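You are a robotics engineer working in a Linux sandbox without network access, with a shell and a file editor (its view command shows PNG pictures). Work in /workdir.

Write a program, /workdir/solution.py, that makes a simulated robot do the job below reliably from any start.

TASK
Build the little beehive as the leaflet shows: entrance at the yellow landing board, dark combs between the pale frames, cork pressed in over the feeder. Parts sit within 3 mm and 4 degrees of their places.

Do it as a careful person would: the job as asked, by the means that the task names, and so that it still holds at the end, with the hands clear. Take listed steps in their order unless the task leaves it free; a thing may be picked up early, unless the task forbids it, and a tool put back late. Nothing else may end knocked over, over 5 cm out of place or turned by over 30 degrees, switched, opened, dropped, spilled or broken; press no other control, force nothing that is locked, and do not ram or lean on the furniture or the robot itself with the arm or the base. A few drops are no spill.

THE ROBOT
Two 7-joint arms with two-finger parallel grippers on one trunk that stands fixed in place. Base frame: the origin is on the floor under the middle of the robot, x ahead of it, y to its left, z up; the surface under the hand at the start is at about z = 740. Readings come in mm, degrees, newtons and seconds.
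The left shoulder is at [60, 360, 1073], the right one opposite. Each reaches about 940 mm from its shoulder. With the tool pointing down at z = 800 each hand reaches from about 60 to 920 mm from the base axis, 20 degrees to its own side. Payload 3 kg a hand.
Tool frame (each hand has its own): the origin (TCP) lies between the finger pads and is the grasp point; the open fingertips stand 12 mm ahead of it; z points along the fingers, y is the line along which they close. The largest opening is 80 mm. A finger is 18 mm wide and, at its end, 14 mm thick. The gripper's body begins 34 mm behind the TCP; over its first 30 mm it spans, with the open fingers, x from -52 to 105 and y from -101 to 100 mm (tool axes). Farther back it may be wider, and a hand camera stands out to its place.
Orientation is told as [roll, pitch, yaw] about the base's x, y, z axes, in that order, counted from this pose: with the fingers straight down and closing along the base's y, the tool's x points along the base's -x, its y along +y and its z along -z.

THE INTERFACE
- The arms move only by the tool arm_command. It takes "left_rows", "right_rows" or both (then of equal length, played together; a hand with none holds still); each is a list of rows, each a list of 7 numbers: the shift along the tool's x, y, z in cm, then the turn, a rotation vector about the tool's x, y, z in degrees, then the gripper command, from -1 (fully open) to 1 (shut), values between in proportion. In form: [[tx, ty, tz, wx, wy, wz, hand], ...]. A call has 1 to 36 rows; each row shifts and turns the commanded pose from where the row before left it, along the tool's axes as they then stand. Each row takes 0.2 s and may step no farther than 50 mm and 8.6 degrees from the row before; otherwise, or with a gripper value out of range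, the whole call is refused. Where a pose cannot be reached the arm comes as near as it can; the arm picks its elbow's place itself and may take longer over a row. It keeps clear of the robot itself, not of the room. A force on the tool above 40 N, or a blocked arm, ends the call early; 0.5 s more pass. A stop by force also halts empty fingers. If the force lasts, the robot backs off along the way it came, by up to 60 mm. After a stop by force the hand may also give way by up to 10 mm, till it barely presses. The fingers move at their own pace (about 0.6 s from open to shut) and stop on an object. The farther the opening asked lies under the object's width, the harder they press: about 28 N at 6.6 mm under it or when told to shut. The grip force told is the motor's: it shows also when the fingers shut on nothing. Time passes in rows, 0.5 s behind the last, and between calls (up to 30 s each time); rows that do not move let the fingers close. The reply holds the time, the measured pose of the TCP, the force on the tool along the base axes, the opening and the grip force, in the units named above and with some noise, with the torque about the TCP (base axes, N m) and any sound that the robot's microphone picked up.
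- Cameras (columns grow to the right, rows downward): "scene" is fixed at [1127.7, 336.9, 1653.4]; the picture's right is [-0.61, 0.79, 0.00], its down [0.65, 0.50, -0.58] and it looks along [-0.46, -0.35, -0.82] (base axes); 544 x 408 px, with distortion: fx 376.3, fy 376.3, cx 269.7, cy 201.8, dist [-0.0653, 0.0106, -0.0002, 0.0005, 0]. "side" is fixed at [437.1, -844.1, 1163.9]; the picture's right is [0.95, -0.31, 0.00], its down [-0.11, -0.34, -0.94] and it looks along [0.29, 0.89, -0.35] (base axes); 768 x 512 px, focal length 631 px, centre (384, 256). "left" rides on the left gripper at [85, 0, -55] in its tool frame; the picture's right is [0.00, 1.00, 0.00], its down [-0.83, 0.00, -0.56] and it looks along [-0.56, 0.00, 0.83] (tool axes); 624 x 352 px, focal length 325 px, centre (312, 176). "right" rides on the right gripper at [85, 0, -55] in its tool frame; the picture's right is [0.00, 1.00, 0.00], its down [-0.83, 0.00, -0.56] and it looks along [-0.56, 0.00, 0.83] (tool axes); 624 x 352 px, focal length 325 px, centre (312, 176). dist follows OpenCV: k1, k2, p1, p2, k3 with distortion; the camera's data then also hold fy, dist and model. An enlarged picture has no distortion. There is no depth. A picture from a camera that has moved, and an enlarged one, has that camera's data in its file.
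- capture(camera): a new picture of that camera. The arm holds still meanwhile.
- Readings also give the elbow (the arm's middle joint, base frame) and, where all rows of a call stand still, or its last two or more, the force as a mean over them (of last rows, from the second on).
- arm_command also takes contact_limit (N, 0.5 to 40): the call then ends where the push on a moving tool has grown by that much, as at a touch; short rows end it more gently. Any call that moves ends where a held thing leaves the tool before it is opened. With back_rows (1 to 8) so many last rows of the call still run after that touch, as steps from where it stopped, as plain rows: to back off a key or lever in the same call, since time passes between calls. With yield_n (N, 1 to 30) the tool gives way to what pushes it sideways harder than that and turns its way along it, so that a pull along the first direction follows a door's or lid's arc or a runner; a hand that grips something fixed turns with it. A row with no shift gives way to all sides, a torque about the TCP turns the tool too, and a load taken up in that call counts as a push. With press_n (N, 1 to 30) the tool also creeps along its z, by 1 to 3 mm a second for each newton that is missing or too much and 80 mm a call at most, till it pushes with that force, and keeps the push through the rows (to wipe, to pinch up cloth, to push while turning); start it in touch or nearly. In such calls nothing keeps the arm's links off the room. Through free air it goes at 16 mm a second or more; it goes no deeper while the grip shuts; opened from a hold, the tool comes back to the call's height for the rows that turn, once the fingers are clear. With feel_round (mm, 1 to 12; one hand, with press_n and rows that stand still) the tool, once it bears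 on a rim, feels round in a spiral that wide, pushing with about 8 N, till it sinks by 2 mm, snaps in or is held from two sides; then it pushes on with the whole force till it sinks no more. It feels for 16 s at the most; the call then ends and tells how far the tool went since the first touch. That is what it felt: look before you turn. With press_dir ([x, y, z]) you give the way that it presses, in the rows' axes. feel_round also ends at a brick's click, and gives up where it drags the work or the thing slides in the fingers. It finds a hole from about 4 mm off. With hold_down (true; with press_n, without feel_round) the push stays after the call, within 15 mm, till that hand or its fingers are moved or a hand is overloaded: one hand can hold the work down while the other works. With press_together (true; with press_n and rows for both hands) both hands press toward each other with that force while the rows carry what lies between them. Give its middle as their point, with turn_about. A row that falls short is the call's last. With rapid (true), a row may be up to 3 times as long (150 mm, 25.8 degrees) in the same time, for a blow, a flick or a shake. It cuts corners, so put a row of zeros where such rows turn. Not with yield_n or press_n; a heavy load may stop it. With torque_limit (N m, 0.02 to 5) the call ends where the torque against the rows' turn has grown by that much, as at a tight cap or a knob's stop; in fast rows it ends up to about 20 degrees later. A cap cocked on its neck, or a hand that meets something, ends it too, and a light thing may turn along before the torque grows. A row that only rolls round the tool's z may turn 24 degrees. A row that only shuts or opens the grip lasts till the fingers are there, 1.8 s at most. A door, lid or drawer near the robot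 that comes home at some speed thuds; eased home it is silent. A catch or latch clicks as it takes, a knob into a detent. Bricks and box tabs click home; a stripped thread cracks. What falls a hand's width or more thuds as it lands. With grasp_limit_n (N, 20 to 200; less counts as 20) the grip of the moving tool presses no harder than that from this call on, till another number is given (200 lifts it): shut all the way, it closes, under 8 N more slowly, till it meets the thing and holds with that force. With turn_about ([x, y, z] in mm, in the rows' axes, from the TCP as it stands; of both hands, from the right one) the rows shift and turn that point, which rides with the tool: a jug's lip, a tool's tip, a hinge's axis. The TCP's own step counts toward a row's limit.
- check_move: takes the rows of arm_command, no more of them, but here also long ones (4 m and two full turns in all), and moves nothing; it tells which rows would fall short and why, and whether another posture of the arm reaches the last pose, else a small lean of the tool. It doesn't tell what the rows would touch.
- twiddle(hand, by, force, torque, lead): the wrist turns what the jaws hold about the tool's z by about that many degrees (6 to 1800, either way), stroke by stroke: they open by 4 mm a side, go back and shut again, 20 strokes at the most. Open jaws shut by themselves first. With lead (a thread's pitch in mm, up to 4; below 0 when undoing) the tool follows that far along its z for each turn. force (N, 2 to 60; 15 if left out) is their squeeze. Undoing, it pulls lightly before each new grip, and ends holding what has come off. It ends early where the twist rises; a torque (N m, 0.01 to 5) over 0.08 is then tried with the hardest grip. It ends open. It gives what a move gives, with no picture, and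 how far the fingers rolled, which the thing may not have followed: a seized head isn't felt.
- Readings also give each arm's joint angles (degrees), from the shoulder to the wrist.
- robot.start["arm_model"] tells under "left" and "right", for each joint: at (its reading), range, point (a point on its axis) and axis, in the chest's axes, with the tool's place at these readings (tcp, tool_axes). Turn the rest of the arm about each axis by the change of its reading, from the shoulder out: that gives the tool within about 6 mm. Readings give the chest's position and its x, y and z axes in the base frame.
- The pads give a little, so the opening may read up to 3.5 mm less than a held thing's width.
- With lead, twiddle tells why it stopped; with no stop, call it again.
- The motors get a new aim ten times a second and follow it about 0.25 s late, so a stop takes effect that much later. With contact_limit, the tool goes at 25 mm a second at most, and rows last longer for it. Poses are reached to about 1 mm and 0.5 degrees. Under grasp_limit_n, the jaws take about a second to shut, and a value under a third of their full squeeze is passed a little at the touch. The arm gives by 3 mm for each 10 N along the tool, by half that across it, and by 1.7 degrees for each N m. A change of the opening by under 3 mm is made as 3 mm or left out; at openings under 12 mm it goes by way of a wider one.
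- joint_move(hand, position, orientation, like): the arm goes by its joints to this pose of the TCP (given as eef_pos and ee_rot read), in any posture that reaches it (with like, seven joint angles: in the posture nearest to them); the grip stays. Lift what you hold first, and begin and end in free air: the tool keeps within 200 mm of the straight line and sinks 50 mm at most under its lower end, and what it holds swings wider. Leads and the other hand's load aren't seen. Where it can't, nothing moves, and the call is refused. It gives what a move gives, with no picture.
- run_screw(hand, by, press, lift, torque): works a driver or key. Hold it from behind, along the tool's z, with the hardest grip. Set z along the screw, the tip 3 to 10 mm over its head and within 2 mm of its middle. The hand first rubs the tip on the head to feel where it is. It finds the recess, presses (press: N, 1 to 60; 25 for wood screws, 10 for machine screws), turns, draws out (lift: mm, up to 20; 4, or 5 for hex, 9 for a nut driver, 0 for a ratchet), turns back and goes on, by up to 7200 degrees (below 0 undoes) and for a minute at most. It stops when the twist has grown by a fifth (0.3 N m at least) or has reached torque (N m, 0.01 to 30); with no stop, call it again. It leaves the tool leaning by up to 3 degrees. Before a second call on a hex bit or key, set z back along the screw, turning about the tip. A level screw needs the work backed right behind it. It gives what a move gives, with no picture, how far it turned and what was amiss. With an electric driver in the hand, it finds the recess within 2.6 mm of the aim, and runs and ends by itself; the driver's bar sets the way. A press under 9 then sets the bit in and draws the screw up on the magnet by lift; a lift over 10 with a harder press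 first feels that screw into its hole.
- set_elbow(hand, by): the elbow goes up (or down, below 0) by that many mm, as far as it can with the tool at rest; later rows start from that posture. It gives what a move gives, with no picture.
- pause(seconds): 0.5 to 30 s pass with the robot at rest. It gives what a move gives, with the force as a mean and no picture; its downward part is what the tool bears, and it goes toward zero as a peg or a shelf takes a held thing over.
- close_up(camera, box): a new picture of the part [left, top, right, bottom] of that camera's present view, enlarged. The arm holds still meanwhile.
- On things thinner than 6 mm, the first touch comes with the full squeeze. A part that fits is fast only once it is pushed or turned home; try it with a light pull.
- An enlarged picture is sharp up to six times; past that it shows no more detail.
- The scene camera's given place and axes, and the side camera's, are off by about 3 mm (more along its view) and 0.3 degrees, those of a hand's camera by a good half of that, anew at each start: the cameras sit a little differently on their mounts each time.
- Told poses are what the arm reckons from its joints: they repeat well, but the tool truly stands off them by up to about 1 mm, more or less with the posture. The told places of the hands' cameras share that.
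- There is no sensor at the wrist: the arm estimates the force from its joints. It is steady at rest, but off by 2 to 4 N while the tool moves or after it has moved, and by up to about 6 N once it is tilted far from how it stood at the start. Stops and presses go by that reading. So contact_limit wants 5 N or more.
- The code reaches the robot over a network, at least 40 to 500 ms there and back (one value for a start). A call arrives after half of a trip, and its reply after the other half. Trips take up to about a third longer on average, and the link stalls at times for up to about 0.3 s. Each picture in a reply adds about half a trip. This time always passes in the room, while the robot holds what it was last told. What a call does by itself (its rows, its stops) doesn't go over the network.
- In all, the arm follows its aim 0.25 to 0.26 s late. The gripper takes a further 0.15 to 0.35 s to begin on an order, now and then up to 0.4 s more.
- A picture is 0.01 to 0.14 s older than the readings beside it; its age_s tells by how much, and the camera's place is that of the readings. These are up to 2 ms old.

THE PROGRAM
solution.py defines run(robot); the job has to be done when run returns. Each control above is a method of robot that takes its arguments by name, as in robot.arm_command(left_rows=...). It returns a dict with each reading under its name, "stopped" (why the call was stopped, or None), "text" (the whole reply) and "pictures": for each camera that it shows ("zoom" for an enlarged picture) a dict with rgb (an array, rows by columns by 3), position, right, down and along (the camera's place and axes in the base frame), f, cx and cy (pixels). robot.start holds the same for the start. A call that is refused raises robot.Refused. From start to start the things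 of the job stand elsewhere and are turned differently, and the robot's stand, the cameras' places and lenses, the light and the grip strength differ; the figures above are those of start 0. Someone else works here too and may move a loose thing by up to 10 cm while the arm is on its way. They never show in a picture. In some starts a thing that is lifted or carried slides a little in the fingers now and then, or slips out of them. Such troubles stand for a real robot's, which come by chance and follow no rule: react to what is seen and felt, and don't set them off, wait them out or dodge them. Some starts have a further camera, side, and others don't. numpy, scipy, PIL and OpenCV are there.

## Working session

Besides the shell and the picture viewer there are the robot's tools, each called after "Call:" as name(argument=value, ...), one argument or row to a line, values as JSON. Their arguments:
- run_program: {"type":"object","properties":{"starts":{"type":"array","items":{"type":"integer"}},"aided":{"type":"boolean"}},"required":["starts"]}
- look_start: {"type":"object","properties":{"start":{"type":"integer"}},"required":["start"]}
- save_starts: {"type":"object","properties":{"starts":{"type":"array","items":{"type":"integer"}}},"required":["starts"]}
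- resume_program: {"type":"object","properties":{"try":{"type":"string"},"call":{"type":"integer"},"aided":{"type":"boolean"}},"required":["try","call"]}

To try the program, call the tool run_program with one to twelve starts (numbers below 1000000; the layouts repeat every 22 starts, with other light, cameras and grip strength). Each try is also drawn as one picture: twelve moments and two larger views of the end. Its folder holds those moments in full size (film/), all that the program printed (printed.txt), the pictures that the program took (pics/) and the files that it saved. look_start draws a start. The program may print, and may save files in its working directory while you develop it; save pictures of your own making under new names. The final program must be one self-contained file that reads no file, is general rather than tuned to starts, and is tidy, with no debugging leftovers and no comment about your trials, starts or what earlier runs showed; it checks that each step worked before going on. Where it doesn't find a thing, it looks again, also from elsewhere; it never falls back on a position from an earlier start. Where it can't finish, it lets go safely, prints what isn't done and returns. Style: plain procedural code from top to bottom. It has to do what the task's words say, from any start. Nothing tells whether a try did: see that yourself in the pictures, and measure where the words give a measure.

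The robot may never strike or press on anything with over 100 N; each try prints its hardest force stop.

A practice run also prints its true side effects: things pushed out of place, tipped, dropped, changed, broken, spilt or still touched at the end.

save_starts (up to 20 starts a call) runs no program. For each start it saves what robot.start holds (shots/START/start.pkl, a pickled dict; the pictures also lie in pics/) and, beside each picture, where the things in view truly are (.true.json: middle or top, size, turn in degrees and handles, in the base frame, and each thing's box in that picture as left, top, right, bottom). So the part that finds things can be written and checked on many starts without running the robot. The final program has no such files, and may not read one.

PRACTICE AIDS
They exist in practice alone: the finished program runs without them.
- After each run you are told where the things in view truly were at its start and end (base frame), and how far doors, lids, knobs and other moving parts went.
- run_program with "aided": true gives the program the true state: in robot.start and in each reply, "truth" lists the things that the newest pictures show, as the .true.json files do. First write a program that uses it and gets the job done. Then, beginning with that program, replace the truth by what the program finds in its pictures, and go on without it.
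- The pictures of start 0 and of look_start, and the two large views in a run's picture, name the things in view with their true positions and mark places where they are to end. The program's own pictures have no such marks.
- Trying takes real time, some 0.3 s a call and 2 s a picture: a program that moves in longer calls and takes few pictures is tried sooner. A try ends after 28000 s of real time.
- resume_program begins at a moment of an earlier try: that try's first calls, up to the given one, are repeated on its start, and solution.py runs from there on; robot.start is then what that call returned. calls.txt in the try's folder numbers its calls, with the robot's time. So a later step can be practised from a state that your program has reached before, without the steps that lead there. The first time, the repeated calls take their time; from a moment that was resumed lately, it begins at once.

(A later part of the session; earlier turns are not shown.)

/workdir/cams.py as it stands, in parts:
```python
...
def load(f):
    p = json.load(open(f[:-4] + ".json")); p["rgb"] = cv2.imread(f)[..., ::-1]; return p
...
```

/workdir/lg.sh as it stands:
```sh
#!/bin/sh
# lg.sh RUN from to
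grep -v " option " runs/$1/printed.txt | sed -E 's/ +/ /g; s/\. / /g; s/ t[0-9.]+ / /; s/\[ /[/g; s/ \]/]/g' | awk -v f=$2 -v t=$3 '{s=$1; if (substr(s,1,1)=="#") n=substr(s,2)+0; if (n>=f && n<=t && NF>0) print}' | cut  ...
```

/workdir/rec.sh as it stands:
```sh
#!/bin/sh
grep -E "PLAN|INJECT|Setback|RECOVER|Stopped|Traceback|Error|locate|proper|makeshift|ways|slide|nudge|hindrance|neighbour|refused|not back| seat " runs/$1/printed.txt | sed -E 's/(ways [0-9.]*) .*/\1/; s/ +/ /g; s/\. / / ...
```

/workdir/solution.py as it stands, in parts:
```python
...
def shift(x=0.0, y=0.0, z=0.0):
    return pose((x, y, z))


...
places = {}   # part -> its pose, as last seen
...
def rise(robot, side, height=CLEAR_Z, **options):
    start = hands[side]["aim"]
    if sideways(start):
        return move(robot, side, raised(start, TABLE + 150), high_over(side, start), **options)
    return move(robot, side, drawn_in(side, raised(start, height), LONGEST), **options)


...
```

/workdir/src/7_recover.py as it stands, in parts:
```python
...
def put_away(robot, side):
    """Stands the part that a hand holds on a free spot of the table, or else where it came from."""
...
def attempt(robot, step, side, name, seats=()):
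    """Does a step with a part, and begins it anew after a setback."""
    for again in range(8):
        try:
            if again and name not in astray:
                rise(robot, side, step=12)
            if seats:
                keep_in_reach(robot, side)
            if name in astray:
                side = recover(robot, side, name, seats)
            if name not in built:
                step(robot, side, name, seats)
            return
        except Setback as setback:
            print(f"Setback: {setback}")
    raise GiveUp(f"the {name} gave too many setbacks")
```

Call:
run_program(
  starts=[107,2046,2056,2124,2018,2040,2138,2044],
  aided=true,
)

```text
start 107: the program ran to its end; ended at 834 s after 390 calls; force stops 0; side effects: none; picture: runs/071_start107/film.png
truly, at the start (base frame, mm): hive floor middle [868.0, 5.0, 802.0], turned -74.0 degrees; long wall middle [715.0, 311.0, 802.0], turned 76.0 degrees; long wall middle [765.0, 298.0, 802.0], turned 76.0 degrees; entrance wall middle [617.0, 335.0, 802.0], turned -104.0 degrees; vent wall middle [668.0, 323.0, 802.0], turned -104.0 degrees; foundation frame middle [616.0, -410.0, 794.0], turned -3.0 degrees; comb frame middle [625.0, -260.0, 794.0], turned -3.0 degrees; comb frame middle [628.0, -210.0, 794.0], turned -3.0 degrees; foundation frame middle [619.0, -360.0, 794.0], turned -3.0 degrees; frame feeder middle [622.0, -310.0, 794.0], turned -3.0 degrees; inner cover middle [646.0, -2.0, 757.0], turned -83.0 degrees; hive roof middle [828.0, -317.0, 780.0], turned -93.0 degrees; cork middle [601.0, 195.0, 752.0], turned -118.0 degrees; slotted stand middle [693.0, 316.0, 754.0], turned -104.0 degrees; slotted stand middle [622.0, -310.0, 754.0],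 turned -3.0 degrees
truly, at the end (base frame, mm): hive floor middle [673.0, 27.0, 802.0], turned -99.0 degrees; long wall middle [608.0, 18.0, 812.0], turned -99.0 degrees; long wall middle [732.0, -2.0, 812.0], turned 81.0 degrees; entrance wall middle [685.0, 103.0, 812.0], turned -9.0 degrees; vent wall middle [654.0, -87.0, 812.0], turned -9.0 degrees; foundation frame middle [680.0, 71.0, 812.0], turned -9.0 degrees; comb frame middle [670.0, 8.0, 812.0], turned -9.0 degrees; comb frame middle [675.0, 40.0, 812.0], turned -9.0 degrees; foundation frame middle [665.0, -23.0, 812.0], turned -9.0 degrees; frame feeder middle [660.0, -56.0, 812.0], turned -9.0 degrees; inner cover middle [670.0, 8.0, 876.0], turned -99.0 degrees; hive roof middle [670.0, 8.0, 893.0], turned -99.0 degrees; cork middle [660.0, -55.0, 873.0], turned -131.0 degrees
     0.     0.1] err [ 0.2 -0.5  1.   0.   0.  -0.1] F [ 0.7  0.2 -0.6] w 27.8 
The hive is built.

start 2046: the program ran to its end; ended at 943 s after 386 calls; force stops 0; side effects: none; picture: runs/071_start2046/film.png
truly, at the start (base frame, mm): hive floor middle [846.0, 10.0, 802.0], turned -96.0 degrees; long wall middle [729.0, 327.0, 802.0], turned 115.0 degrees; long wall middle [777.0, 349.0, 802.0], turned 115.0 degrees; entrance wall middle [638.0, 285.0, 802.0], turned -65.0 degrees; vent wall middle [685.0, 307.0, 802.0], turned -65.0 degrees; foundation frame middle [616.0, -391.0, 794.0], turned -5.0 degrees; comb frame middle [628.0, -241.0, 794.0], turned -5.0 degrees; comb frame middle [632.0, -191.0, 794.0], turned -5.0 degrees; foundation frame middle [620.0, -341.0, 794.0], turned -5.0 degrees; frame feeder middle [624.0, -291.0, 794.0], turned -5.0 degrees; inner cover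 middle [644.0, 11.0, 757.0], turned -82.0 degrees; hive roof middle [828.0, -302.0, 780.0], turned -90.0 degrees; cork middle [705.0, 164.0, 752.0], turned -85.0 degrees; slotted stand middle [709.0, 318.0, 754.0], turned -65.0 degrees; slotted stand middle [624.0, -291.0, 754.0], turned -5.0 degrees
truly, at the end (base frame, mm): hive floor middle [671.0, 0.0, 802.0], turned -100.0 degrees; long wall middle [606.0, -7.0, 812.0], turned -100.0 degrees; long wall middle [730.0, -29.0, 812.0], turned 80.0 degrees; entrance wall middle [685.0, 76.0, 812.0], turned -10.0 degrees; vent wall middle [652.0, -113.0, 812.0], turned -10.0 degrees; foundation frame middle [679.0, 44.0, 812.0], turned -10.0 degrees; comb frame middle [668.0, -18.0, 812.0], turned -10.0 degrees; comb frame middle [673.0, 13.0, 812.0], turned -10.0 degrees; foundation frame middle [663.0, -50.0, 812.0], turned -10.0 degrees; frame feeder middle [657.0, -82.0, 812.0], turned -10.0 degrees; inner cover middle [668.0, -18.0, 876.0], turned -100.0 degrees; hive roof middle [668.0, -18.0, 893.0], turned -100.0 degrees; cork middle [657.0, -81.0, 873.0], turned -78.0 degrees
-0.1    0.     0.1] err [ 0.   0.1  0.3  0.1 -0.  -0.1] F [0.2 0.6 0.7] w 27.8 
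The hive is built.

start 2056: the program ran to its end; ended at 1037 s after 476 calls; force stops 0; side effects: none; picture: runs/071_start2056/film.png
truly, at the start (base frame, mm): hive floor middle [848.0, 17.0, 802.0], turned -99.0 degrees; long wall middle [803.0, 276.0, 802.0], turned 92.0 degrees; long wall middle [855.0, 278.0, 802.0], turned 92.0 degrees; entrance wall middle [703.0, 272.0, 802.0], turned -88.0 degrees; vent wall middle [755.0, 274.0, 802.0], turned -88.0 degrees; foundation frame middle [630.0, -407.0, 794.0], turned 3.0 degrees; comb frame middle [622.0, -257.0, 794.0], turned 3.0 degrees; comb frame middle [620.0, -207.0, 794.0], turned 3.0 degrees; foundation frame middle [627.0, -357.0, 794.0], turned 3.0 degrees; frame feeder middle [625.0, -307.0, 794.0], turned 3.0 degrees; inner cover middle [631.0, -29.0, 757.0], turned -90.0 degrees; hive roof middle [840.0, -326.0, 780.0], turned -95.0 degrees; cork middle [610.0, 164.0, 752.0], turned -70.0 degrees; slotted stand middle [625.0, -307.0, 754.0], turned 3.0 degrees; slotted stand middle [781.0, 275.0, 754.0], turned -88.0 degrees
truly, at the end (base frame, mm): hive floor middle [669.0, -1.0, 802.0], turned -99.0 degrees; long wall middle [604.0, -10.0, 812.0], turned -99.0 degrees; long wall middle [728.0, -30.0, 812.0], turned 81.0 degrees; entrance wall middle [682.0, 74.0, 812.0], turned 171.0 degrees; vent wall middle [651.0, -115.0, 812.0], turned -9.0 degrees; foundation frame middle [677.0, 43.0, 812.0], turned -9.0 degrees; comb frame middle [666.0, -20.0, 812.0], turned -9.0 degrees; comb frame middle [672.0, 12.0, 812.0], turned -9.0 degrees; foundation frame middle [661.0, -51.0, 812.0], turned -9.0 degrees; frame feeder middle [655.0, -83.0, 812.0],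 turned -9.0 degrees; inner cover middle [667.0, -20.0, 876.0], turned -99.0 degrees; hive roof middle [666.0, -20.0, 893.0], turned -100.0 degrees; cork middle [656.0, -83.0, 873.0], turned -97.0 degrees
 0.2   -0.2    0.2] err [-0.4 -0.9  0.2 -0.2 -0.2 -0.2] F [1.  1.3 0.1] w 27.7 
The hive is built.

start 2124: the program ran to its end; ended at 843 s after 379 calls; force stops 0; side effects: none; picture: runs/071_start2124/film.png
truly, at the start (base frame, mm): hive floor middle [858.0, -7.0, 802.0], turned -92.0 degrees; long wall middle [754.0, 282.0, 802.0], turned 93.0 degrees; long wall middle [806.0, 286.0, 802.0], turned 93.0 degrees; entrance wall middle [653.0, 276.0, 802.0], turned -87.0 degrees; vent wall middle [705.0, 279.0, 802.0], turned -87.0 degrees; foundation frame middle [612.0, -356.0, 794.0], turned -5.0 degrees; comb frame middle [623.0, -206.0, 794.0], turned -5.0 degrees; comb frame middle [627.0, -156.0, 794.0], turned -5.0 degrees; foundation frame middle [616.0, -306.0, 794.0], turned -5.0 degrees; frame feeder middle [620.0, -256.0, 794.0], turned -5.0 degrees; inner cover middle [657.0, -6.0, 757.0], turned -90.0 degrees; hive roof middle [831.0, -289.0, 780.0], turned -84.0 degrees; cork middle [594.0, 198.0, 752.0], turned -85.0 degrees; slotted stand middle [620.0, -256.0, 754.0], turned -5.0 degrees; slotted stand middle [731.0, 281.0, 754.0], turned -87.0 degrees
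truly, at the end (base frame, mm): hive floor middle [673.0, 30.0, 802.0], turned -100.0 degrees; long wall middle [609.0, 22.0, 812.0], turned -100.0 degrees; long wall middle [732.0, 0.0, 812.0], turned 80.0 degrees; entrance wall middle [687.0, 105.0, 812.0], turned -10.0 degrees; vent wall middle [653.0, -84.0, 812.0], turned -10.0 degrees; foundation frame middle [664.0, -20.0, 812.0], turned -10.0 degrees; comb frame middle [676.0, 42.0, 812.0], turned -10.0 degrees; comb frame middle [671.0, 11.0, 812.0], turned -10.0 degrees; foundation frame middle [681.0, 74.0, 812.0], turned 170.0 degrees; frame feeder middle [659.0, -52.0, 812.0], turned -10.0 degrees; inner cover middle [672.0, 11.0, 876.0], turned -100.0 degrees; hive roof middle [670.0, 11.0, 893.0], turned -100.0 degrees; cork middle [661.0, -52.0, 873.0], turned -105.0 degrees
    -0.2    0.2] err [-0.1 -0.1  0.  -0.  -0.2 -0.2] F [ 1.2  2.7 -0.4] w 27.9 
The hive is built.

start 2018: the program ran to its end; ended at 873 s after 389 calls; force stops 0; side effects: none; picture: runs/071_start2018/film.png
truly, at the start (base frame, mm): hive floor middle [859.0, -12.0, 802.0], turned -80.0 degrees; long wall middle [773.0, 308.0, 802.0], turned 94.0 degrees; long wall middle [825.0, 311.0, 802.0], turned 94.0 degrees; entrance wall middle [673.0, 301.0, 802.0], turned -86.0 degrees; vent wall middle [725.0, 305.0, 802.0], turned -86.0 degrees; foundation frame middle [630.0, -403.0, 794.0], turned -5.0 degrees; comb frame middle [643.0, -254.0, 794.0], turned -5.0 degrees; comb frame middle [648.0, -204.0, 794.0], turned -5.0 degrees; foundation frame middle [634.0, -354.0, 794.0], turned -5.0 degrees; frame feeder middle [639.0, -304.0, 794.0], turned -5.0 degrees; inner cover middle [652.0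, -11.0, 757.0], turned -87.0 degrees; hive roof middle [820.0, -290.0, 780.0], turned -90.0 degrees; cork middle [575.0, 202.0, 752.0], turned -68.0 degrees; slotted stand middle [639.0, -304.0, 754.0], turned -5.0 degrees; slotted stand middle [751.0, 306.0, 754.0], turned -86.0 degrees
truly, at the end (base frame, mm): hive floor middle [672.0, 26.0, 802.0], turned -100.0 degrees; long wall middle [607.0, 18.0, 812.0], turned -100.0 degrees; long wall middle [730.0, -4.0, 812.0], turned 80.0 degrees; entrance wall middle [685.0, 102.0, 812.0], turned -10.0 degrees; vent wall middle [652.0, -87.0, 812.0], turned -10.0 degrees; foundation frame middle [680.0, 70.0, 812.0], turned -10.0 degrees; comb frame middle [669.0, 7.0, 812.0], turned -10.0 degrees; comb frame middle [674.0, 38.0, 812.0], turned -10.0 degrees; foundation frame middle [663.0, -24.0, 812.0], turned -10.0 degrees; frame feeder middle [658.0, -55.0, 812.0], turned -10.0 degrees; inner cover middle [669.0, 7.0, 876.0], turned -100.0 degrees; hive roof middle [670.0, 7.0, 893.0], turned -100.0 degrees; cork middle [658.0, -56.0, 873.0], turned -93.0 degrees
 0.2    0.    -0.1] err [ 1.1  0.   1.1 -0.2 -0.   0.1] F [0.1 1.2 1.5] w 28.0 
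The hive is built.

start 2040: the program ran to its end; ended at 900 s after 403 calls; force stops 0; side effects: none; picture: runs/071_start2040/film.png
truly, at the start (base frame, mm): hive floor middle [859.0, -12.0, 802.0], turned -80.0 degrees; long wall middle [773.0, 308.0, 802.0], turned 94.0 degrees; long wall middle [825.0, 311.0, 802.0], turned 94.0 degrees; entrance wall middle [673.0, 301.0, 802.0], turned -86.0 degrees; vent wall middle [725.0, 305.0, 802.0], turned -86.0 degrees; foundation frame middle [630.0, -403.0, 794.0], turned -5.0 degrees; comb frame middle [643.0, -254.0, 794.0], turned -5.0 degrees; comb frame middle [648.0, -204.0, 794.0], turned -5.0 degrees; foundation frame middle [634.0, -354.0, 794.0], turned -5.0 degrees; frame feeder middle [639.0, -304.0, 794.0], turned -5.0 degrees; inner cover middle [652.0, -11.0, 757.0], turned -87.0 degrees; hive roof middle [820.0, -290.0, 780.0], turned -90.0 degrees; cork middle [575.0, 202.0, 752.0], turned -68.0 degrees; slotted stand middle [639.0, -304.0, 754.0], turned -5.0 degrees; slotted stand middle [751.0, 306.0, 754.0], turned -86.0 degrees
truly, at the end (base frame, mm): hive floor middle [664.0, 28.0, 802.0], turned -100.0 degrees; long wall middle [599.0, 20.0, 812.0], turned -100.0 degrees; long wall middle [722.0, -3.0, 812.0], turned 80.0 degrees; entrance wall middle [678.0, 103.0, 812.0], turned -10.0 degrees; vent wall middle [643.0, -86.0, 812.0], turned -10.0 degrees; foundation frame middle [673.0, 72.0, 812.0], turned 170.0 degrees; comb frame middle [660.0, 8.0, 812.0], turned -10.0 degrees; comb frame middle [667.0, 40.0, 812.0], turned -11.0 degrees; foundation frame middle [655.0, -23.0, 812.0], turned -10.0 degrees; frame feeder middle [649.0, -54.0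, 812.0], turned -11.0 degrees; inner cover middle [661.0, 9.0, 876.0], turned -100.0 degrees; hive roof middle [661.0, 8.0, 893.0], turned -101.0 degrees; cork middle [649.0, -54.0, 873.0], turned -97.0 degrees
 0.3   -0.1    0.1] err [-0.2 -0.6  1.9 -0.3 -0.1 -0.1] F [0.9 0.8 0.1] w 27.8 
The hive is built.

start 2138: the program ran to its end; ended at 1172 s after 453 calls; force stops 0; side effects: none; picture: runs/071_start2138/film.png
truly, at the start (base frame, mm): hive floor middle [856.0, 38.0, 802.0], turned -78.0 degrees; long wall middle [808.0, 306.0, 802.0], turned 96.0 degrees; long wall middle [860.0, 312.0, 802.0], turned 96.0 degrees; entrance wall middle [709.0, 296.0, 802.0], turned -84.0 degrees; vent wall middle [760.0, 301.0, 802.0], turned -84.0 degrees; foundation frame middle [624.0, -359.0, 794.0], turned 2.0 degrees; comb frame middle [617.0, -209.0, 794.0], turned 2.0 degrees; comb frame middle [615.0, -159.0, 794.0], turned 2.0 degrees; foundation frame middle [622.0, -309.0, 794.0], turned 2.0 degrees; frame feeder middle [619.0, -259.0, 794.0], turned 2.0 degrees; inner cover middle [638.0, 12.0, 757.0], turned -96.0 degrees; hive roof middle [853.0, -288.0, 780.0], turned -96.0 degrees; cork middle [632.0, 223.0, 752.0], turned -94.0 degrees; slotted stand middle [619.0, -259.0, 754.0], turned 2.0 degrees
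truly, at the end (base frame, mm): hive floor middle [665.0, 38.0, 802.0], turned -100.0 degrees; long wall middle [600.0, 30.0, 812.0], turned -100.0 degrees; long wall middle [723.0, 9.0, 812.0], turned 80.0 degrees; entrance wall middle [678.0, 114.0, 812.0], turned -10.0 degrees; vent wall middle [645.0, -75.0, 812.0], turned -10.0 degrees; foundation frame middle [673.0, 83.0, 812.0], turned 170.0 degrees; comb frame middle [662.0, 19.0, 812.0], turned -10.0 degrees; comb frame middle [667.0, 51.0, 812.0], turned -10.0 degrees; foundation frame middle [656.0, -12.0, 812.0], turned -10.0 degrees; frame feeder middle [651.0, -44.0, 812.0], turned -10.0 degrees; inner cover middle [663.0, 19.0, 876.0], turned -100.0 degrees; hive roof middle [662.0, 19.0, 893.0], turned -100.0 degrees; cork middle [652.0, -44.0, 873.0], turned -118.0 degrees
1   -0.1   -0.1] err [ 1.1  0.3  0.   0.1 -0.1  0.1] F [ 0.2  0.7 -1.1] w 27.7 
The hive is built.

start 2044: the program ran to its end; ended at 802 s after 388 calls; force stops 0; side effects: none; picture: runs/071_start2044/film.png
truly, at the start (base frame, mm): hive floor middle [863.0, -11.0, 802.0], turned -91.0 degrees; long wall middle [811.0, 290.0, 802.0], turned 95.0 degrees; long wall middle [863.0, 295.0, 802.0], turned 95.0 degrees; entrance wall middle [711.0, 282.0, 802.0], turned -85.0 degrees; vent wall middle [763.0, 286.0, 802.0], turned -85.0 degrees; foundation frame middle [626.0, -378.0, 794.0], turned 0.0 degrees; comb frame middle [627.0, -228.0, 794.0], turned 0.0 degrees; comb frame middle [627.0, -178.0, 794.0], turned 0.0 degrees; foundation frame middle [626.0, -328.0, 794.0], turned 0.0 degrees; frame feeder middle [626.0, -278.0, 794.0], turned 0.0 degrees; inner cover middle [654.0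, 12.0, 757.0], turned -82.0 degrees; hive roof middle [807.0, -283.0, 780.0], turned -91.0 degrees; cork middle [627.0, 175.0, 752.0], turned -109.0 degrees; slotted stand middle [626.0, -278.0, 754.0], turned 0.0 degrees; slotted stand middle [789.0, 288.0, 754.0], turned -85.0 degrees
truly, at the end (base frame, mm): hive floor middle [689.0, 19.0, 802.0], turned -100.0 degrees; long wall middle [624.0, 10.0, 812.0], turned -100.0 degrees; long wall middle [747.0, -11.0, 812.0], turned 80.0 degrees; entrance wall middle [702.0, 94.0, 812.0], turned -10.0 degrees; vent wall middle [670.0, -95.0, 812.0], turned -10.0 degrees; foundation frame middle [696.0, 63.0, 812.0], turned -10.0 degrees; comb frame middle [690.0, 30.0, 812.0], turned -10.0 degrees; comb frame middle [686.0, -1.0, 812.0], turned -10.0 degrees; foundation frame middle [680.0, -32.0, 812.0], turned -9.0 degrees; frame feeder middle [674.0, -64.0, 812.0], turned -10.0 degrees; inner cover middle [686.0, 0.0, 876.0], turned -100.0 degrees; hive roof middle [685.0, 0.0, 893.0], turned -100.0 degrees; cork middle [675.0, -63.0, 873.0], turned -127.0 degrees
 0.2   -0.2   -0.1] err [ 0.9 -0.2  0.9 -0.2 -0.2  0.1] F [0.  0.5 0.6] w 27.7 
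The hive is built.
```

```bash
cd /workdir; cat > margins.py <<'EOF'
import sys, re, glob
for run in sys.argv[1:]:
    t = open(f"runs/{run}/printed.txt").read().split("\n")
    print("==", run, [l[9:70] for l in t if l.startswith("Setback")])
    low = []
    for l in t:
        l2 = re.sub(r"\[[^]]*\]", "|", l)
        m = re.match(r"#(\d+) (find|confirm|hive|measure|locate) ([a-z 12]+?) (\||None) ([\d.]+)", l2)
        if m and float(m[5]) < (0.62 if m[2] != "measure" else 0.55):
            low.append(f"{m[1]}:{m[2][:4]} {m[3]} {m[5]}")
    print("   ", "; ".join(low))
EOF
python3 margins.py $(ls runs | grep ^071)
```

```text
== 071_start107 ['the fingers missed the cork']
    334:conf cork 0.06
== 071_start2018 []
    306:conf cover 0.54; 308:conf cover 0.55; 361:conf roof 0.43; 363:conf roof 0.36
== 071_start2040 ['the pale frame 2 slipped out of the fingers']
    
== 071_start2044 []
    
== 071_start2046 []
    5:find feeder 0.59; 22:conf cover 0.08; 24:conf cover 0.09
== 071_start2056 ['the entrance wall slipped out of the fingers', 'the fingers missed the entrance wall', 'the comb 2 slipped out of the fingers']
    56:conf floor 0.61
== 071_start2124 []
    304:conf cover 0.56
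== 071_start2138 ['the long wall 1 slipped out of the fingers', 'the pale frame 2 slipped out of the fingers']
    5:find feeder 0.55
```

View /workdir/runs/071_start2056/film.png

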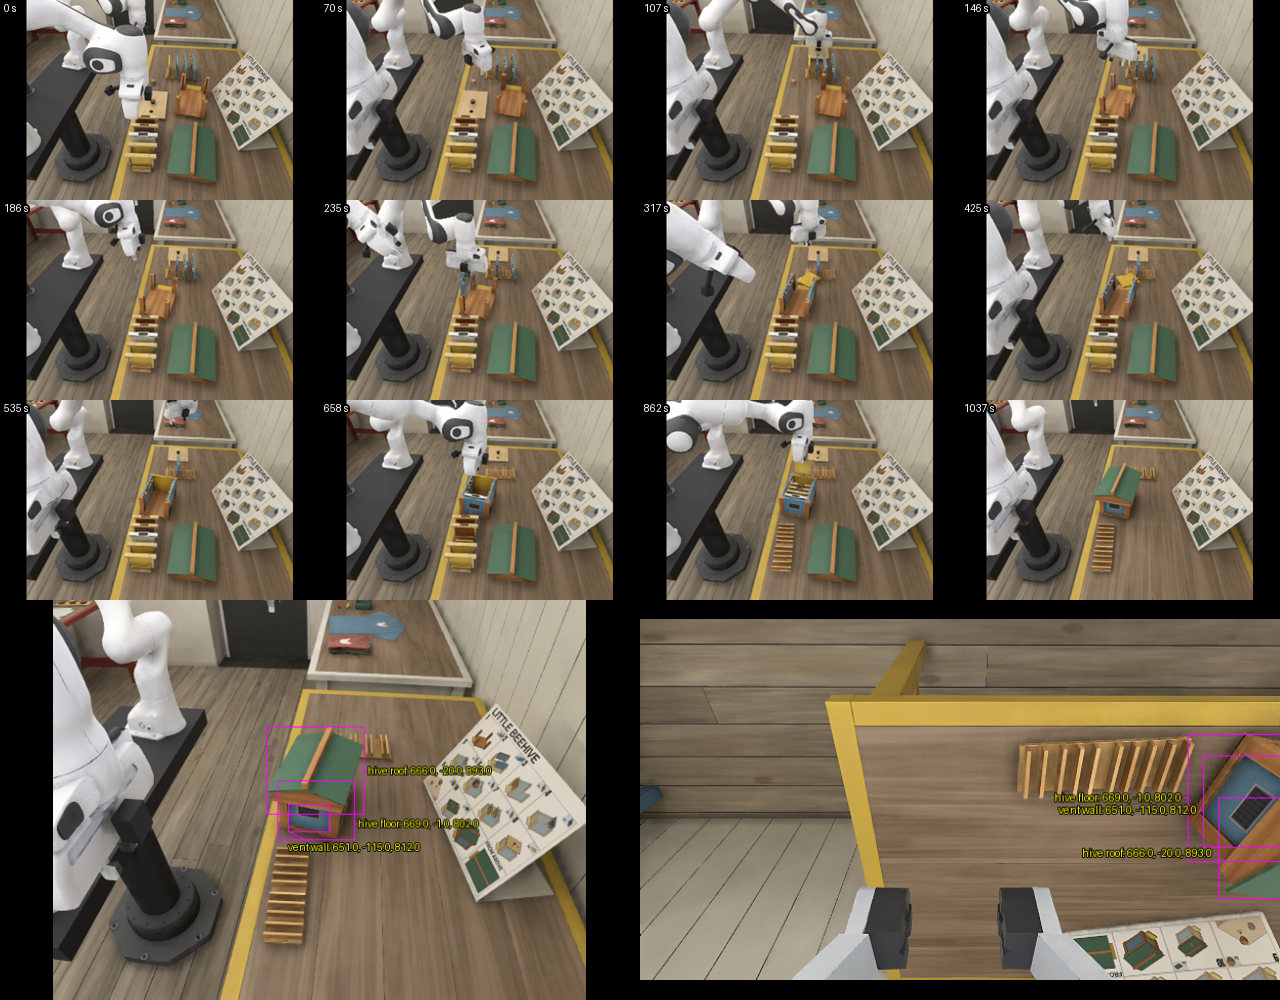

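```bash
cd /workdir && sh lg.sh 071_start107 328 352 190; echo; sh lg.sh 071_start2046 17 32 190; echo; sh lg.sh 071_start2018 358 372; ls runs/071_start107/pics/*.png | awk -F/ '{print $4}' | sort -n | awk -F_ '$1>325 && $1<350' | tr '\n' ' '
```

```text
 #328 l n8 [601.7 195.5 766.3 0.1 0.2 -55.7] err [0.3 0.4 -0.3 -0.1 0.2 -0.2] F [-0.5 0 1.2] w 46.0 
 #329 l n1 [601.7 195.6 766.4 0.1 0.2 -56.1] err [0.4 0.4 -0.4 -0.1 0.2 0.2] F [-0.2 -0.2 0.9] w 0.0 
 #330 l n1 [601.7 195.6 766.4 0.1 0.2 -56.1] err [0.4 0.4 -0.4 -0.1 0.2 0.2] F [-0.1 0 0.7] w 48.1 
 #331 l n5 [601.5 195.3 806.3 0.1 0.2 -56.1] err [0.3 0.1 -0.3 -0.1 0.2 0.2] F [-0.4 0.3 0.2] w 48.1 
Setback: the fingers missed the cork
 #332 l n16 [601.7 195.2 980.6 0.1 0.2 -56.1] err [0.1 0.2 -0.6 -0.1 0.2 0.2] F [-0.3 -0.1 -0.2] w 48.1 
#332 grasp cork 9.34 [0 0 26 180 0 -45.]
 #333 l n2 [601.7 195.2 980.5 0.1 0.2 -56.1] err [0.1 0.2 -0.5 -0.1 0.2 0.2] F [-0.3 -0.1 -0.3] w 45.1 
#334 confirm cork [578.1 193.4 740 -0 0 168.9] 0.06 [601.6 195 740 0 0 169.1]
#334 find cork [676.6 189.6 740 -0 -0 -72.1] 0.92
#334 grasp cork 5.54 [0 0 26 180 0 180.]
 #335 l n9 [677.2 189.5 980 -0.1 -0.1 -71.9] err [-0.2 0.5 -0 0.1 -0.1 -0.2] F [-1.1 0.7 0.4] w 45.1 
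#336 confirm cork [676.6 189.3 740 -0 -0 -71] 0.88 [676.6 189.6 740 0 0 -72.1]
 #337 l n9 [677.1 190.1 816.8 -0.2 0 -70.9] err [0.6 0.7 -0.8 0.2 -0 -0.1] F [-0.9 1.4 1.1] w 45.1 
#338 confirm cork [677.1 189.5 740 -0 -0 -70.3] 0.91 [676.6 189.3 740 0 0 -71]
 #339 l n8 [677.3 189.3 766.3 -0.2 0 -70.4] err [-0.2 0.2 -0.3 0.2 0 0.1] F [-0.7 -0.5 1] w 45.1 
 #340 l n1 [677.4 189.4 766.4 -0.2 0 -70.4] err [-0.2 0.3 -0.4 0.2 0 0.1] F [-0.5 -0.4 0.9] w 27.7 
 #341 l n4 [676.9 189.6 794.9 -0.2 0 -70.3] err [0.2 -0.1 -0.9 0.2 0 0] F [-0.9 0.3 -1.7] w 27.7 
 #342 l n9 [677 190.3 980.6 -0.2 0 -70.4] err [0.8 0.2 -0.6 0.2 0 0.1] F [0.1 1.1 -0.4] w 27.7 
 #343 l n12 [660.2 -55 955.1 0 0 -69.2] err [0 0.2 -0.3 -0 -0 -0.1] F [-0.5 -0.2 1] w 27.7 
#345 hive right [669.9 8.2 739.9 -0 -0 -99.3] 0.92
#345 measure cork [0.16 0.28 0.81 0.24 -1.17 0.04] 0.81 each [0.94 0.86 0 0.93] [670.3 8.2 739.9 -0 -0 -99.3]
 #347 l n3 [660.6 -55 920.3 0 0 -69.2] err [0.2 0.8 -1 -0 -0 -0] F [-0.9 -0.5 -1.1] w 27.7 
#349 hive right [669.8 8.1 739.8 -0 -0 -99.3] 0.93
#349 measure cork [0.36 0.18 0.03 0.02 -1.42 -0.01] 0.80 each [0.89 0.61 0 0.93] [670.5 8.2 739.9 -0 -0 -99.3]
 #351 l n3 [659.7 -54.7 904.6 0 0 -69.2] err [0.7 0.4 -0.6 -0 -0 -0] F [-1.2 1.4 -0.9] w 27.7 
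 #352 l n3 [660.6 -55.2 899.7 0 0 -69.2] err [-0.3 0.3 -0.7 -0 -0 -0] F [-1.3 1.2 0.6] w 27.7 

 #17 l n14 [679.7 181.2 943.3 0 0 -29.8] err [-0.5 0.4 -0.6 0 0 -0.2] F [1.2 -0.1 -0.1] w 80.0 
#18 confirm cork [704.4 164.7 740 0 -0 -47.5] 0.87 [703.7 166.9 740 0 0 -47.9]
#18 STEP cover
#18 grasp cover 30.46 [0 0 25.5 180 0 180]
 #19 l n13 [643.9 11.6 980 0.2 -0.1 -82.4] err [-0.1 -0.2 -0 -0.2 -0.1 -0.1] F [1.4 0.6 -1.3] w 42.0 
#20 confirm cover [644.2 11.8 740 0 0 -82.4] 0.92 [644.1 11.7 740 0 0 -82.5]
 #21 l n9 [643.8 11.8 815.2 0.1 0 -82.5] err [0.1 -0.4 0.3 -0.1 -0 0.1] F [1.8 0.4 -0.2] w 42.0 
#22 confirm cover [636 15.8 740 0 0 -81.1] 0.08 [644.2 11.8 740 0 0 -82.4]
#22 grasp cover 30.41 [0 0 25.5 180 0 180]
 #23 l n9 [643.6 11.5 980 0.1 0 -82.4] err [-0.2 -0.6 0 -0.1 0 -0] F [1.2 -0.7 -1.5] w 42.0 
#24 confirm cover [642.3 11.6 740 0 -0 -82.3] 0.09 [644.2 11.8 740 0 0 -82.4]
#24 find cover [624.4 -33.9 740 0 -0 -79.9] 0.92
#24 grasp cover 26.96 [0 0 25.5 180 0 180]
 #25 l n8 [624.8 -33.9 979.8 0.1 0 -80.1] err [-0 0.4 0.2 -0.1 0 0.2] F [1.5 0.5 -1.1] w 42.0 
#26 confirm cover [624.3 -34.2 740 0 -0 -79.9] 0.92 [624.4 -33.9 740 0 0 -79.9]
 #27 l n9 [623.6 -34 815 0.1 0 -80.1] err [0.3 -0.6 0.5 -0.1 0 0.2] F [2 -1.2 -0.1] w 42.0 
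#28 confirm cover [623.8 -34 739.9 0 -0 -79.9] 0.82 [624.3 -34.2 740 0 0 -79.9]
 #29 l n8 [622.9 -33.4 765.4 0.1 0 -80.1] err [0.7 -0.8 0.1 -0.1 -0 0.2] F [1 -0.3 -0.1] w 42.0 
 #30 l n1 [622.9 -33.3 765.6 0.1 0 -80.1] err [0.8 -0.8 -0.1 -0.1 -0 0.2] F [1.2 -0.4 0.3] w 26.1 
 #31 l n4 [622.8 -33 793.5 0 0 -80.1] err [1.1 -0.8 0 -0 0 0.2] F [1.3 0 -3.9] w 26.1 
 #32 l n9 [623.1 -33.2 979.8 0.1 0 -80.1] err [0.9 -0.6 0.2 -0.1 -0 0.2] F [0.9 -1.1 -4.7] w 26.1 

 #358 r n16 [819.3 -288.7 979.3 0.1 0 90] err [-0.5 0.9 0.7 -0.1 0 0.2] F [-1.3 -0.8 -0.3] w 32.0 
#359 confirm roof [820 -290.5 740 -0 0 90] 0.93 [820.1 -289.1 740 0 0 90.2]
 #360 r n7 [819.1 -290.8 867.3 0 0 90] err [0.3 0.9 0.7 -0 -0 -0] F [0.5 -2.3 1.5] w 32.0 
#361 confirm roof [816 -304.9 739.9 -0 0 90] 0.43 [820 -290.5 740 0 0 90]
#361 grasp roof 82.00 [0 0 78 180 0 180.]
 #362 r n7 [819 -290.2 979.2 0.1 0 90] err [-0.3 1 0.8 -0.1 0 -0] F [-0.4 -0.4 -0.7] w 32.0 
#363 confirm roof [816.1 -286.1 740 -0 0 90] 0.36 [820 -290.5 740 0 0 90]
#363 find roof [816.2 -346.1 739.9 0 -0 -90] 0.94
#363 grasp roof 81.93 [0 0 78 180 0 -0.]
 #364 r n8 [815.4 -346.2 979.8 0 0 90] err [0.1 0.7 0.2 -0 -0 0] F [0 1.8 -0.6] w 32.0 
#365 confirm roof [816.4 -346.2 740 0 -0 -90] 0.94 [816.2 -346.1 740 0 0 -90]
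 #366 r n7 [816.1 -346.4 867.8 0 0 90] err [0.2 0.3 0.2 -0 -0 -0] F [-0.9 -0.1 0.7] w 32.0 
#367 confirm roof [816 -345.4 739.9 0 -0 -90] 0.90 [816.4 -346.2 740 0 0 -90]
 #368 r n8 [815.7 -345.9 817.8 0 0 90] err [0.5 0.3 0.2 0 0 -0] F [-1.7 0.6 0.9] w 32.0 
 #369 r n1 [815.6 -345.8 817.8 0 0 90] err [0.4 0.4 0.2 0 0 -0] F [-2.5 1.1 0.5] w 16.0 
 #370 r n4 [815.8 -345.7 845.7 0.1 0 90] err [0.3 0.2 0.3 -0.1 0 -0] F [0.7 0.8 -4.4] w 16.0 
 #371 r n8 [815.4 -345.2 979.6 0.1 0 90] err [-0.2 0.6 0.4 -0.1 0 -0] F [1.7 -0.4 -4.3] w 16.0 
 #372 r n16 [668.5 8.2 983.6 -0.1 0.2 80] err [-0.2 0.3 0.3 0.1 0.2 -0.1] F [-1.2 -1.7 -2.8] w 16.0 
326_right.png 327_zoom.png 333_right.png 334_zoom.png 338_right.png 339_zoom.png 343_left.png 345_left.png 
```

```bash
cd /workdir && sh lg.sh 071_start107 322 327 190; ls runs/071_start107/pics/*.png | awk -F/ '{print $4}' | sort -n | awk -F_ '$1>340 && $1<365' | tr '\n' ' '; sh rec.sh 071_start2056 0 150; grep -E "^#[0-9]+ STEP" runs/071_start2056/printed.txt | tr '\n' ' '
```

```text
#323 hive right [669.8 8.1 739.8 -0 -0 -99.3] 0.92
#323 measure cover [0.03 0.27 0.67 -0 0.01 -0.02] 0.93 each [0.93 0.93 0 0.93] [670.3 8.1 739.8 -0 0 -99.3]
#323 seat cover 0.71
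#323 STEP cork
#323 grasp cork 9.48 [0 0 26 180 0 -45.]
 #324 l n12 [601 195.4 980.8 0.1 0.2 -55.7] err [0.4 -0.2 -0.8 -0.1 0.2 0] F [0.8 -0.8 0.3] w 46.0 
#325 confirm cork [601.4 194.7 740 0 -0 169.4] 0.90 [601.4 195.1 740 0 0 169.3]
 #326 l n9 [601.9 194.7 816.3 0.1 0.2 -55.7] err [-0.3 0.4 -0.3 -0.1 0.2 0.1] F [0.4 1.2 1.8] w 46.0 
#327 confirm cork [601.6 195 740 0 0 169.1] 0.84 [601.4 194.7 740 0 0 169.4]
343_left.png 345_left.png 351_left.png 352_zoom.png 354_left.png 355_zoom.png 362_left.png 363_zoom.png Setback: the entrance wall slipped out of the fingers
#120 RECOVER entrance wall
#130 neighbour vent wall [764.4 274.1 854.5 -4.9 0.2 -88.1] 0.80 True
#130 neighbour cork [608.7 163.4 740 0 -0 167.3] 0.82 False
#130 locate entrance wall [749.3 145.9 767.8 92.3 -3 54.6] 0.86 
#130 proper inf [ 0 0 -18 180 0 180.] [0 0 0 0 0 0.] 16.00 0.00
#130 makeshift 200.97 [ 40.2 4.8 -110 0 -52.5 90 ] [ 0 0 0 10 0 22.] 23.25 60.42 None
Setback: the fingers missed the entrance wall
#148 neighbour cork [608.6 163.6 740 0 -0 167.6] 0.82 False
#148 locate entrance wall [ 728.7 125.6 764.6 -95.3 -0.1 -149.9] 0.85 
#148 proper inf [ 0 0 -18 180 0 180.] [0 0 0 0 0 0.] 16.00 0.00
#148 makeshift 67.56 [ 40.2 -3 -106.7 0 82.5 90 ] [0 0 0 0 0 0.] 16.00 0.00 None
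#200 RECOVER vent wall
#208 locate vent wall [764.6 273.7 855 -6.1 -0.2 -87.9] 0.81 
#208 proper 4.92 [ 0 0 -18 180 0 180.] [0 0 0 0 0 0.] 16.00 0.00
Setback: the comb 2 slipped out of the fingers
#300 RECOVER comb 2
#308 locate comb 2 [ 619.3 -207.1 838.9 -0.2 -0.1 -177 ] 0.82 
#308 proper 1.21 [ 0 0 3 180 0 -0.] [0 0 0 0 0 0.] 16.00 0.00
#18 STEP cover #30 STEP floor #56 STEP long wall 1 #85 STEP long wall 2 #110 STEP entrance wall #200 STEP vent wall #236 STEP feeder #266 STEP comb 1 #293 STEP comb 2 #337 STEP pale frame 1 #365 STEP pale frame 2 #394 STEP cover #416 STEP cork #450 STEP roof 
```

```bash
cd /workdir && python3 - <<'EOF'
import cv2, glob, numpy as np, json
def last(run, side, k):
    fs = sorted(glob.glob(f'runs/{run}/pics/*_{side}.png'), key=lambda f: int(f.split('/')[-1].split('_')[0]))
    return fs
out=[]
for run in ('071_start2056','071_start2124'):
    zs = last(run,'zoom',0)
    L = [f for f in zs if json.load(open(f[:-4]+'.json'))['position'][1] > 100]
    R = [f for f in zs if json.load(open(f[:-4]+'.json'))['position'][1] < -100]
    row=[]
    for f in (L[3], [r for r in R if int(r.split('/')[-1].split('_')[0]) < int(L[0].split('/')[-1].split('_')[0])][-5]):
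        im=cv2.resize(cv2.imread(f),(624,352)); 
        im=np.clip(im*(110/np.mean(im)),0,255).astype(np.uint8)[::-1,::-1].copy()
        cv2.putText(im,f[5:],(5,16),0,0.5,(0,0,255),1); row.append(im)
    out.append(np.hstack(row))
cv2.imwrite('v/a.png',np.vstack(out))
EOF
```

```text
(no output)
```

View /workdir/v/a.png

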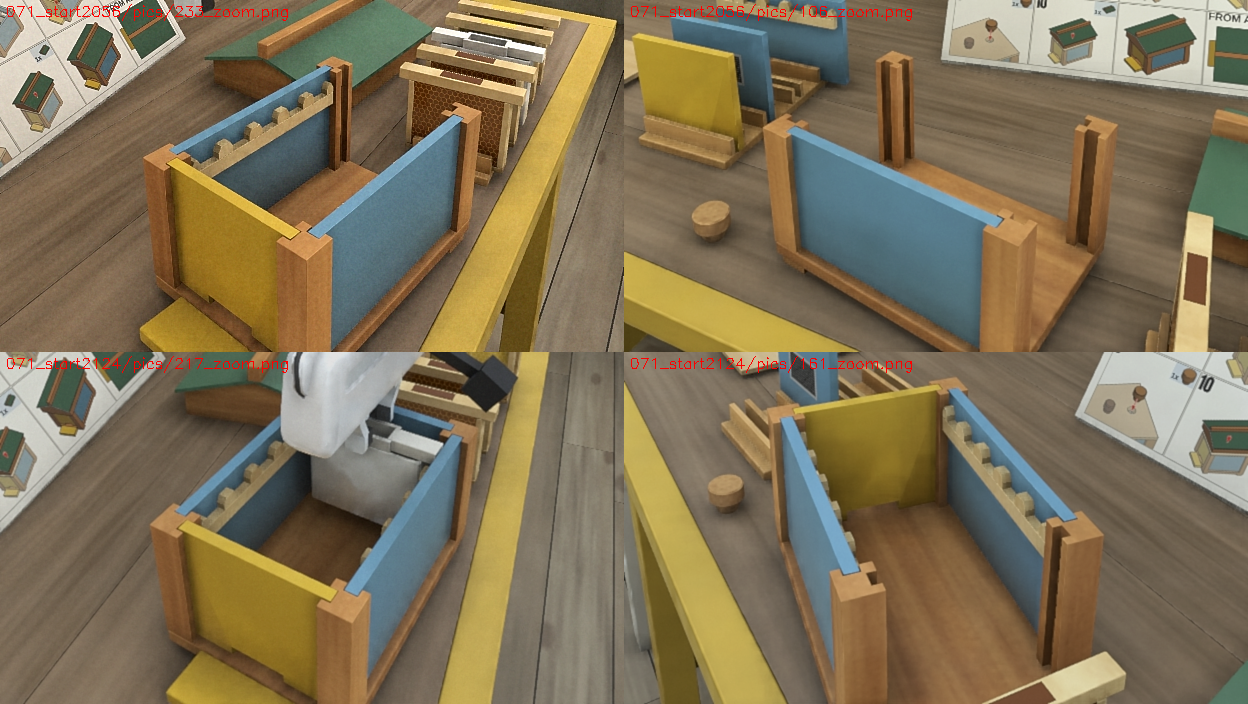

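```bash
cd /workdir && python3 - <<'EOF'
def sub(path, a, b):
    s = open(path).read()
    assert s.count(a) == 1, (path, a, s.count(a))
    open(path, "w").write(s.replace(a, b))
sub("src/7_recover.py", '''    """Does a step with a part, and begins it anew after a setback."""
    for again in range(8):
''', '''    """Does a step with a part, and begins it anew after a setback; after several, with a fresh grasp."""
    for again in range(10):
''')
sub("src/7_recover.py", '''                rise(robot, side, step=12)
            if seats:
''', '''                rise(robot, side, step=12)
            if again == 5:
                put_away(robot, side)
            if seats:
''')
EOF
C=$(grep -E "STEP roof" runs/071_start2044/printed.txt | sed -E 's/#([0-9]+) .*/\1/'); echo $C; sh again.sh 071_start2044 $C; cat >> solution.py <<'EOF'

_confirm, ONCE = confirm, [1]
def confirm(name, view, known=False):
    there = _confirm(name, view, known)
    if known and ONCE:
        ONCE.pop()
        places[name] = places[name] @ shift(60)
    return there
EOF
tail -3 runs/071_start2044/calls.txt; wc -l runs/071_start2044/calls.txt
```

```text
364
386 791.9 s close_up
387 797.0 s arm_command
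388 801.6 s arm_command
388 runs/071_start2044/calls.txt
```

Call:
resume_program(
  try="071_start2044",
  call=364,
  aided=true,
)

```text
start 2044: the program ran to its end; ended at 1002 s after 120 calls; force stops 0; side effects: none; picture: runs/072_start2044/film.png
truly, at the start (base frame, mm): hive floor middle [863.0, -11.0, 802.0], turned -91.0 degrees; long wall middle [811.0, 290.0, 802.0], turned 95.0 degrees; long wall middle [863.0, 295.0, 802.0], turned 95.0 degrees; entrance wall middle [711.0, 282.0, 802.0], turned -85.0 degrees; vent wall middle [763.0, 286.0, 802.0], turned -85.0 degrees; foundation frame middle [626.0, -378.0, 794.0], turned 0.0 degrees; comb frame middle [627.0, -228.0, 794.0], turned 0.0 degrees; comb frame middle [627.0, -178.0, 794.0], turned 0.0 degrees; foundation frame middle [626.0, -328.0, 794.0], turned 0.0 degrees; frame feeder middle [626.0, -278.0, 794.0], turned 0.0 degrees; inner cover middle [654.0, 12.0, 757.0], turned -82.0 degrees; hive roof middle [807.0, -283.0, 780.0], turned -91.0 degrees; cork middle [627.0, 175.0, 752.0], turned -109.0 degrees; slotted stand middle [626.0, -278.0, 754.0], turned 0.0 degrees; slotted stand middle [789.0, 288.0, 754.0], turned -85.0 degrees
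truly, at the end (base frame, mm): hive floor middle [689.0, 19.0, 802.0], turned -100.0 degrees; long wall middle [624.0, 10.0, 812.0], turned -100.0 degrees; long wall middle [747.0, -11.0, 812.0], turned 80.0 degrees; entrance wall middle [702.0, 94.0, 812.0], turned -10.0 degrees; vent wall middle [670.0, -95.0, 812.0], turned -10.0 degrees; foundation frame middle [696.0, 63.0, 812.0], turned -10.0 degrees; comb frame middle [690.0, 30.0, 812.0], turned -10.0 degrees; comb frame middle [686.0, 0.0, 812.0], turned -10.0 degrees; foundation frame middle [680.0, -32.0, 812.0], turned -9.0 degrees; frame feeder middle [674.0, -64.0, 812.0], turned -10.0 degrees; inner cover middle [686.0, 0.0, 876.0], turned -100.0 degrees; hive roof middle [685.0, -1.0, 893.0], turned 80.0 degrees; cork middle [675.0, -63.0, 873.0], turned -127.0 degrees; slotted stand middle [626.0, -278.0, 754.0], turned 0.0 degrees; slotted stand middle [789.0, 288.0, 754.0], turned -85.0 degrees
02] 0.94 each [0.96 0.94 0.   0.93] [685.4   0.6 739.9   0.    0.  -99.7]
#484 seat roof 0.58
DONE
```

```bash
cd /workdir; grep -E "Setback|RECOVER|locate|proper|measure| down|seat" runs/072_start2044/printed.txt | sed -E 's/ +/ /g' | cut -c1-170
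```

```text
#376 measure roof [10.54 -0.01 0.57 -0.09 -0.07 0.04] 0.52 each [0.93 0.47 0. 0.93] [684.6 -0.5 739.9 0. 0. -99.7]
#379 measure roof [ 9.43 -0.08 0.23 -0.06 -0.12 0.01] 0.49 each [0.95 0.43 0. 0.91] [684.9 -0.8 739.9 -0. 0. -99.7]
#384 down [-0.16 -0.78 17.53 -0.06 0.08 0.33]
Setback: the roof did not go down
#388 measure roof [-12.44 -0.05 0.55 -0.08 -0.45 0.1 ] 0.58 each [0.92 0.49 0. 0.92] [684.8 0. 739.8 0. 0. -99.6]
#391 measure roof [-13.7 0. 0.55 -0.04 -0.32 0. ] 0.56 each [0.93 0.46 0. 0.91] [685.3 0.1 739.9 0. 0. -99.6]
#393 down [-0.36 -0.2 17.11 0.16 -0.21 -0.29]
Setback: the roof did not go down
#397 measure roof [-12.29 -0.05 0.43 -0.09 -1.13 0.11] 0.53 each [0.91 0.47 0. 0.92] [684.9 0. 739.9 0. 0. -99.7]
#400 measure roof [-12.83 0.04 0.26 -0.08 -1.02 -0.02] 0.53 each [0.95 0.45 0. 0.9 ] [685.1 0.3 739.8 0. 0. -99.6]
#402 down [ 0.16 0.14 16.86 0.03 -0.02 0.11]
Setback: the roof did not go down
#406 measure roof [-14.26 -0.04 0.09 -0.08 -2.02 0.1 ] 0.55 each [0.94 0.47 0. 0.92] [684.9 -0.1 739.9 0. 0. -99.7]
#409 measure roof [-14.33 -0.12 -0.27 -0.04 -2.03 0.07] 0.56 each [0.96 0.46 0. 0.92] [685. 0.1 739.9 0. 0. -99.6]
#413 down [ 0.34 -0.33 17.2 -0.13 -0.03 -0.08]
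Setback: the roof did not go down
#417 measure roof [-15.75 -0.16 -0.44 0.01 -2.29 0.13] 0.54 each [0.97 0.5 0. 0.92] [684.7 0.3 739.9 0. 0. -99.7]
#420 measure roof [-16.35 -0.04 0.1 0.04 -2.22 0.11] 0.55 each [0.91 0.45 0. 0.91] [684.9 0.2 739.8 0. 0. -99.6]
#422 down [ 0.73 -0.29 17.61 0.04 -0.12 -0.05]
Setback: the roof did not go down
#434 RECOVER roof
#442 locate roof [ 826.1 -563.9 739.2 -0.1 -0.1 120. ] 0.93 
#442 proper 20.96 [ 0. 0. 78. 180. 0. 180.] [0. 0. 0. 0. 0. 0.] 16.00 0.00
Setback: the fingers missed the roof
#459 locate roof [ 892.1 -492.7 739.1 -0.1 -0.1 118.7] 0.86 
#459 proper 54.59 [ 15. 0. 78. 180. 0. -0.] [ 0. 0. 0. -10. 0. 0.] 19.00 25.00
#473 measure roof [-1.14 0.09 -0.2 0.17 -0.03 0.02] 0.92 each [0.99 0.91 0. 0.91] [685. -0.4 739.9 0. 0. -99.7]
#476 measure roof [-1.9 0.07 -0.13 0.17 0.02 0.02] 0.90 each [0.98 0.9 0. 0.91] [685.2 -0.2 739.8 0. 0. -99.6]
#479 down [ 0.36 -0.22 -0.26 0.06 0.02 -0.13]
#484 measure roof [ 0.87 -0.29 -0.02 0.01 -0.01 -0.02] 0.94 each [0.96 0.94 0. 0.93] [685.4 0.6 739.9 0. 0. -99.7]
#484 seat roof 0.58
```

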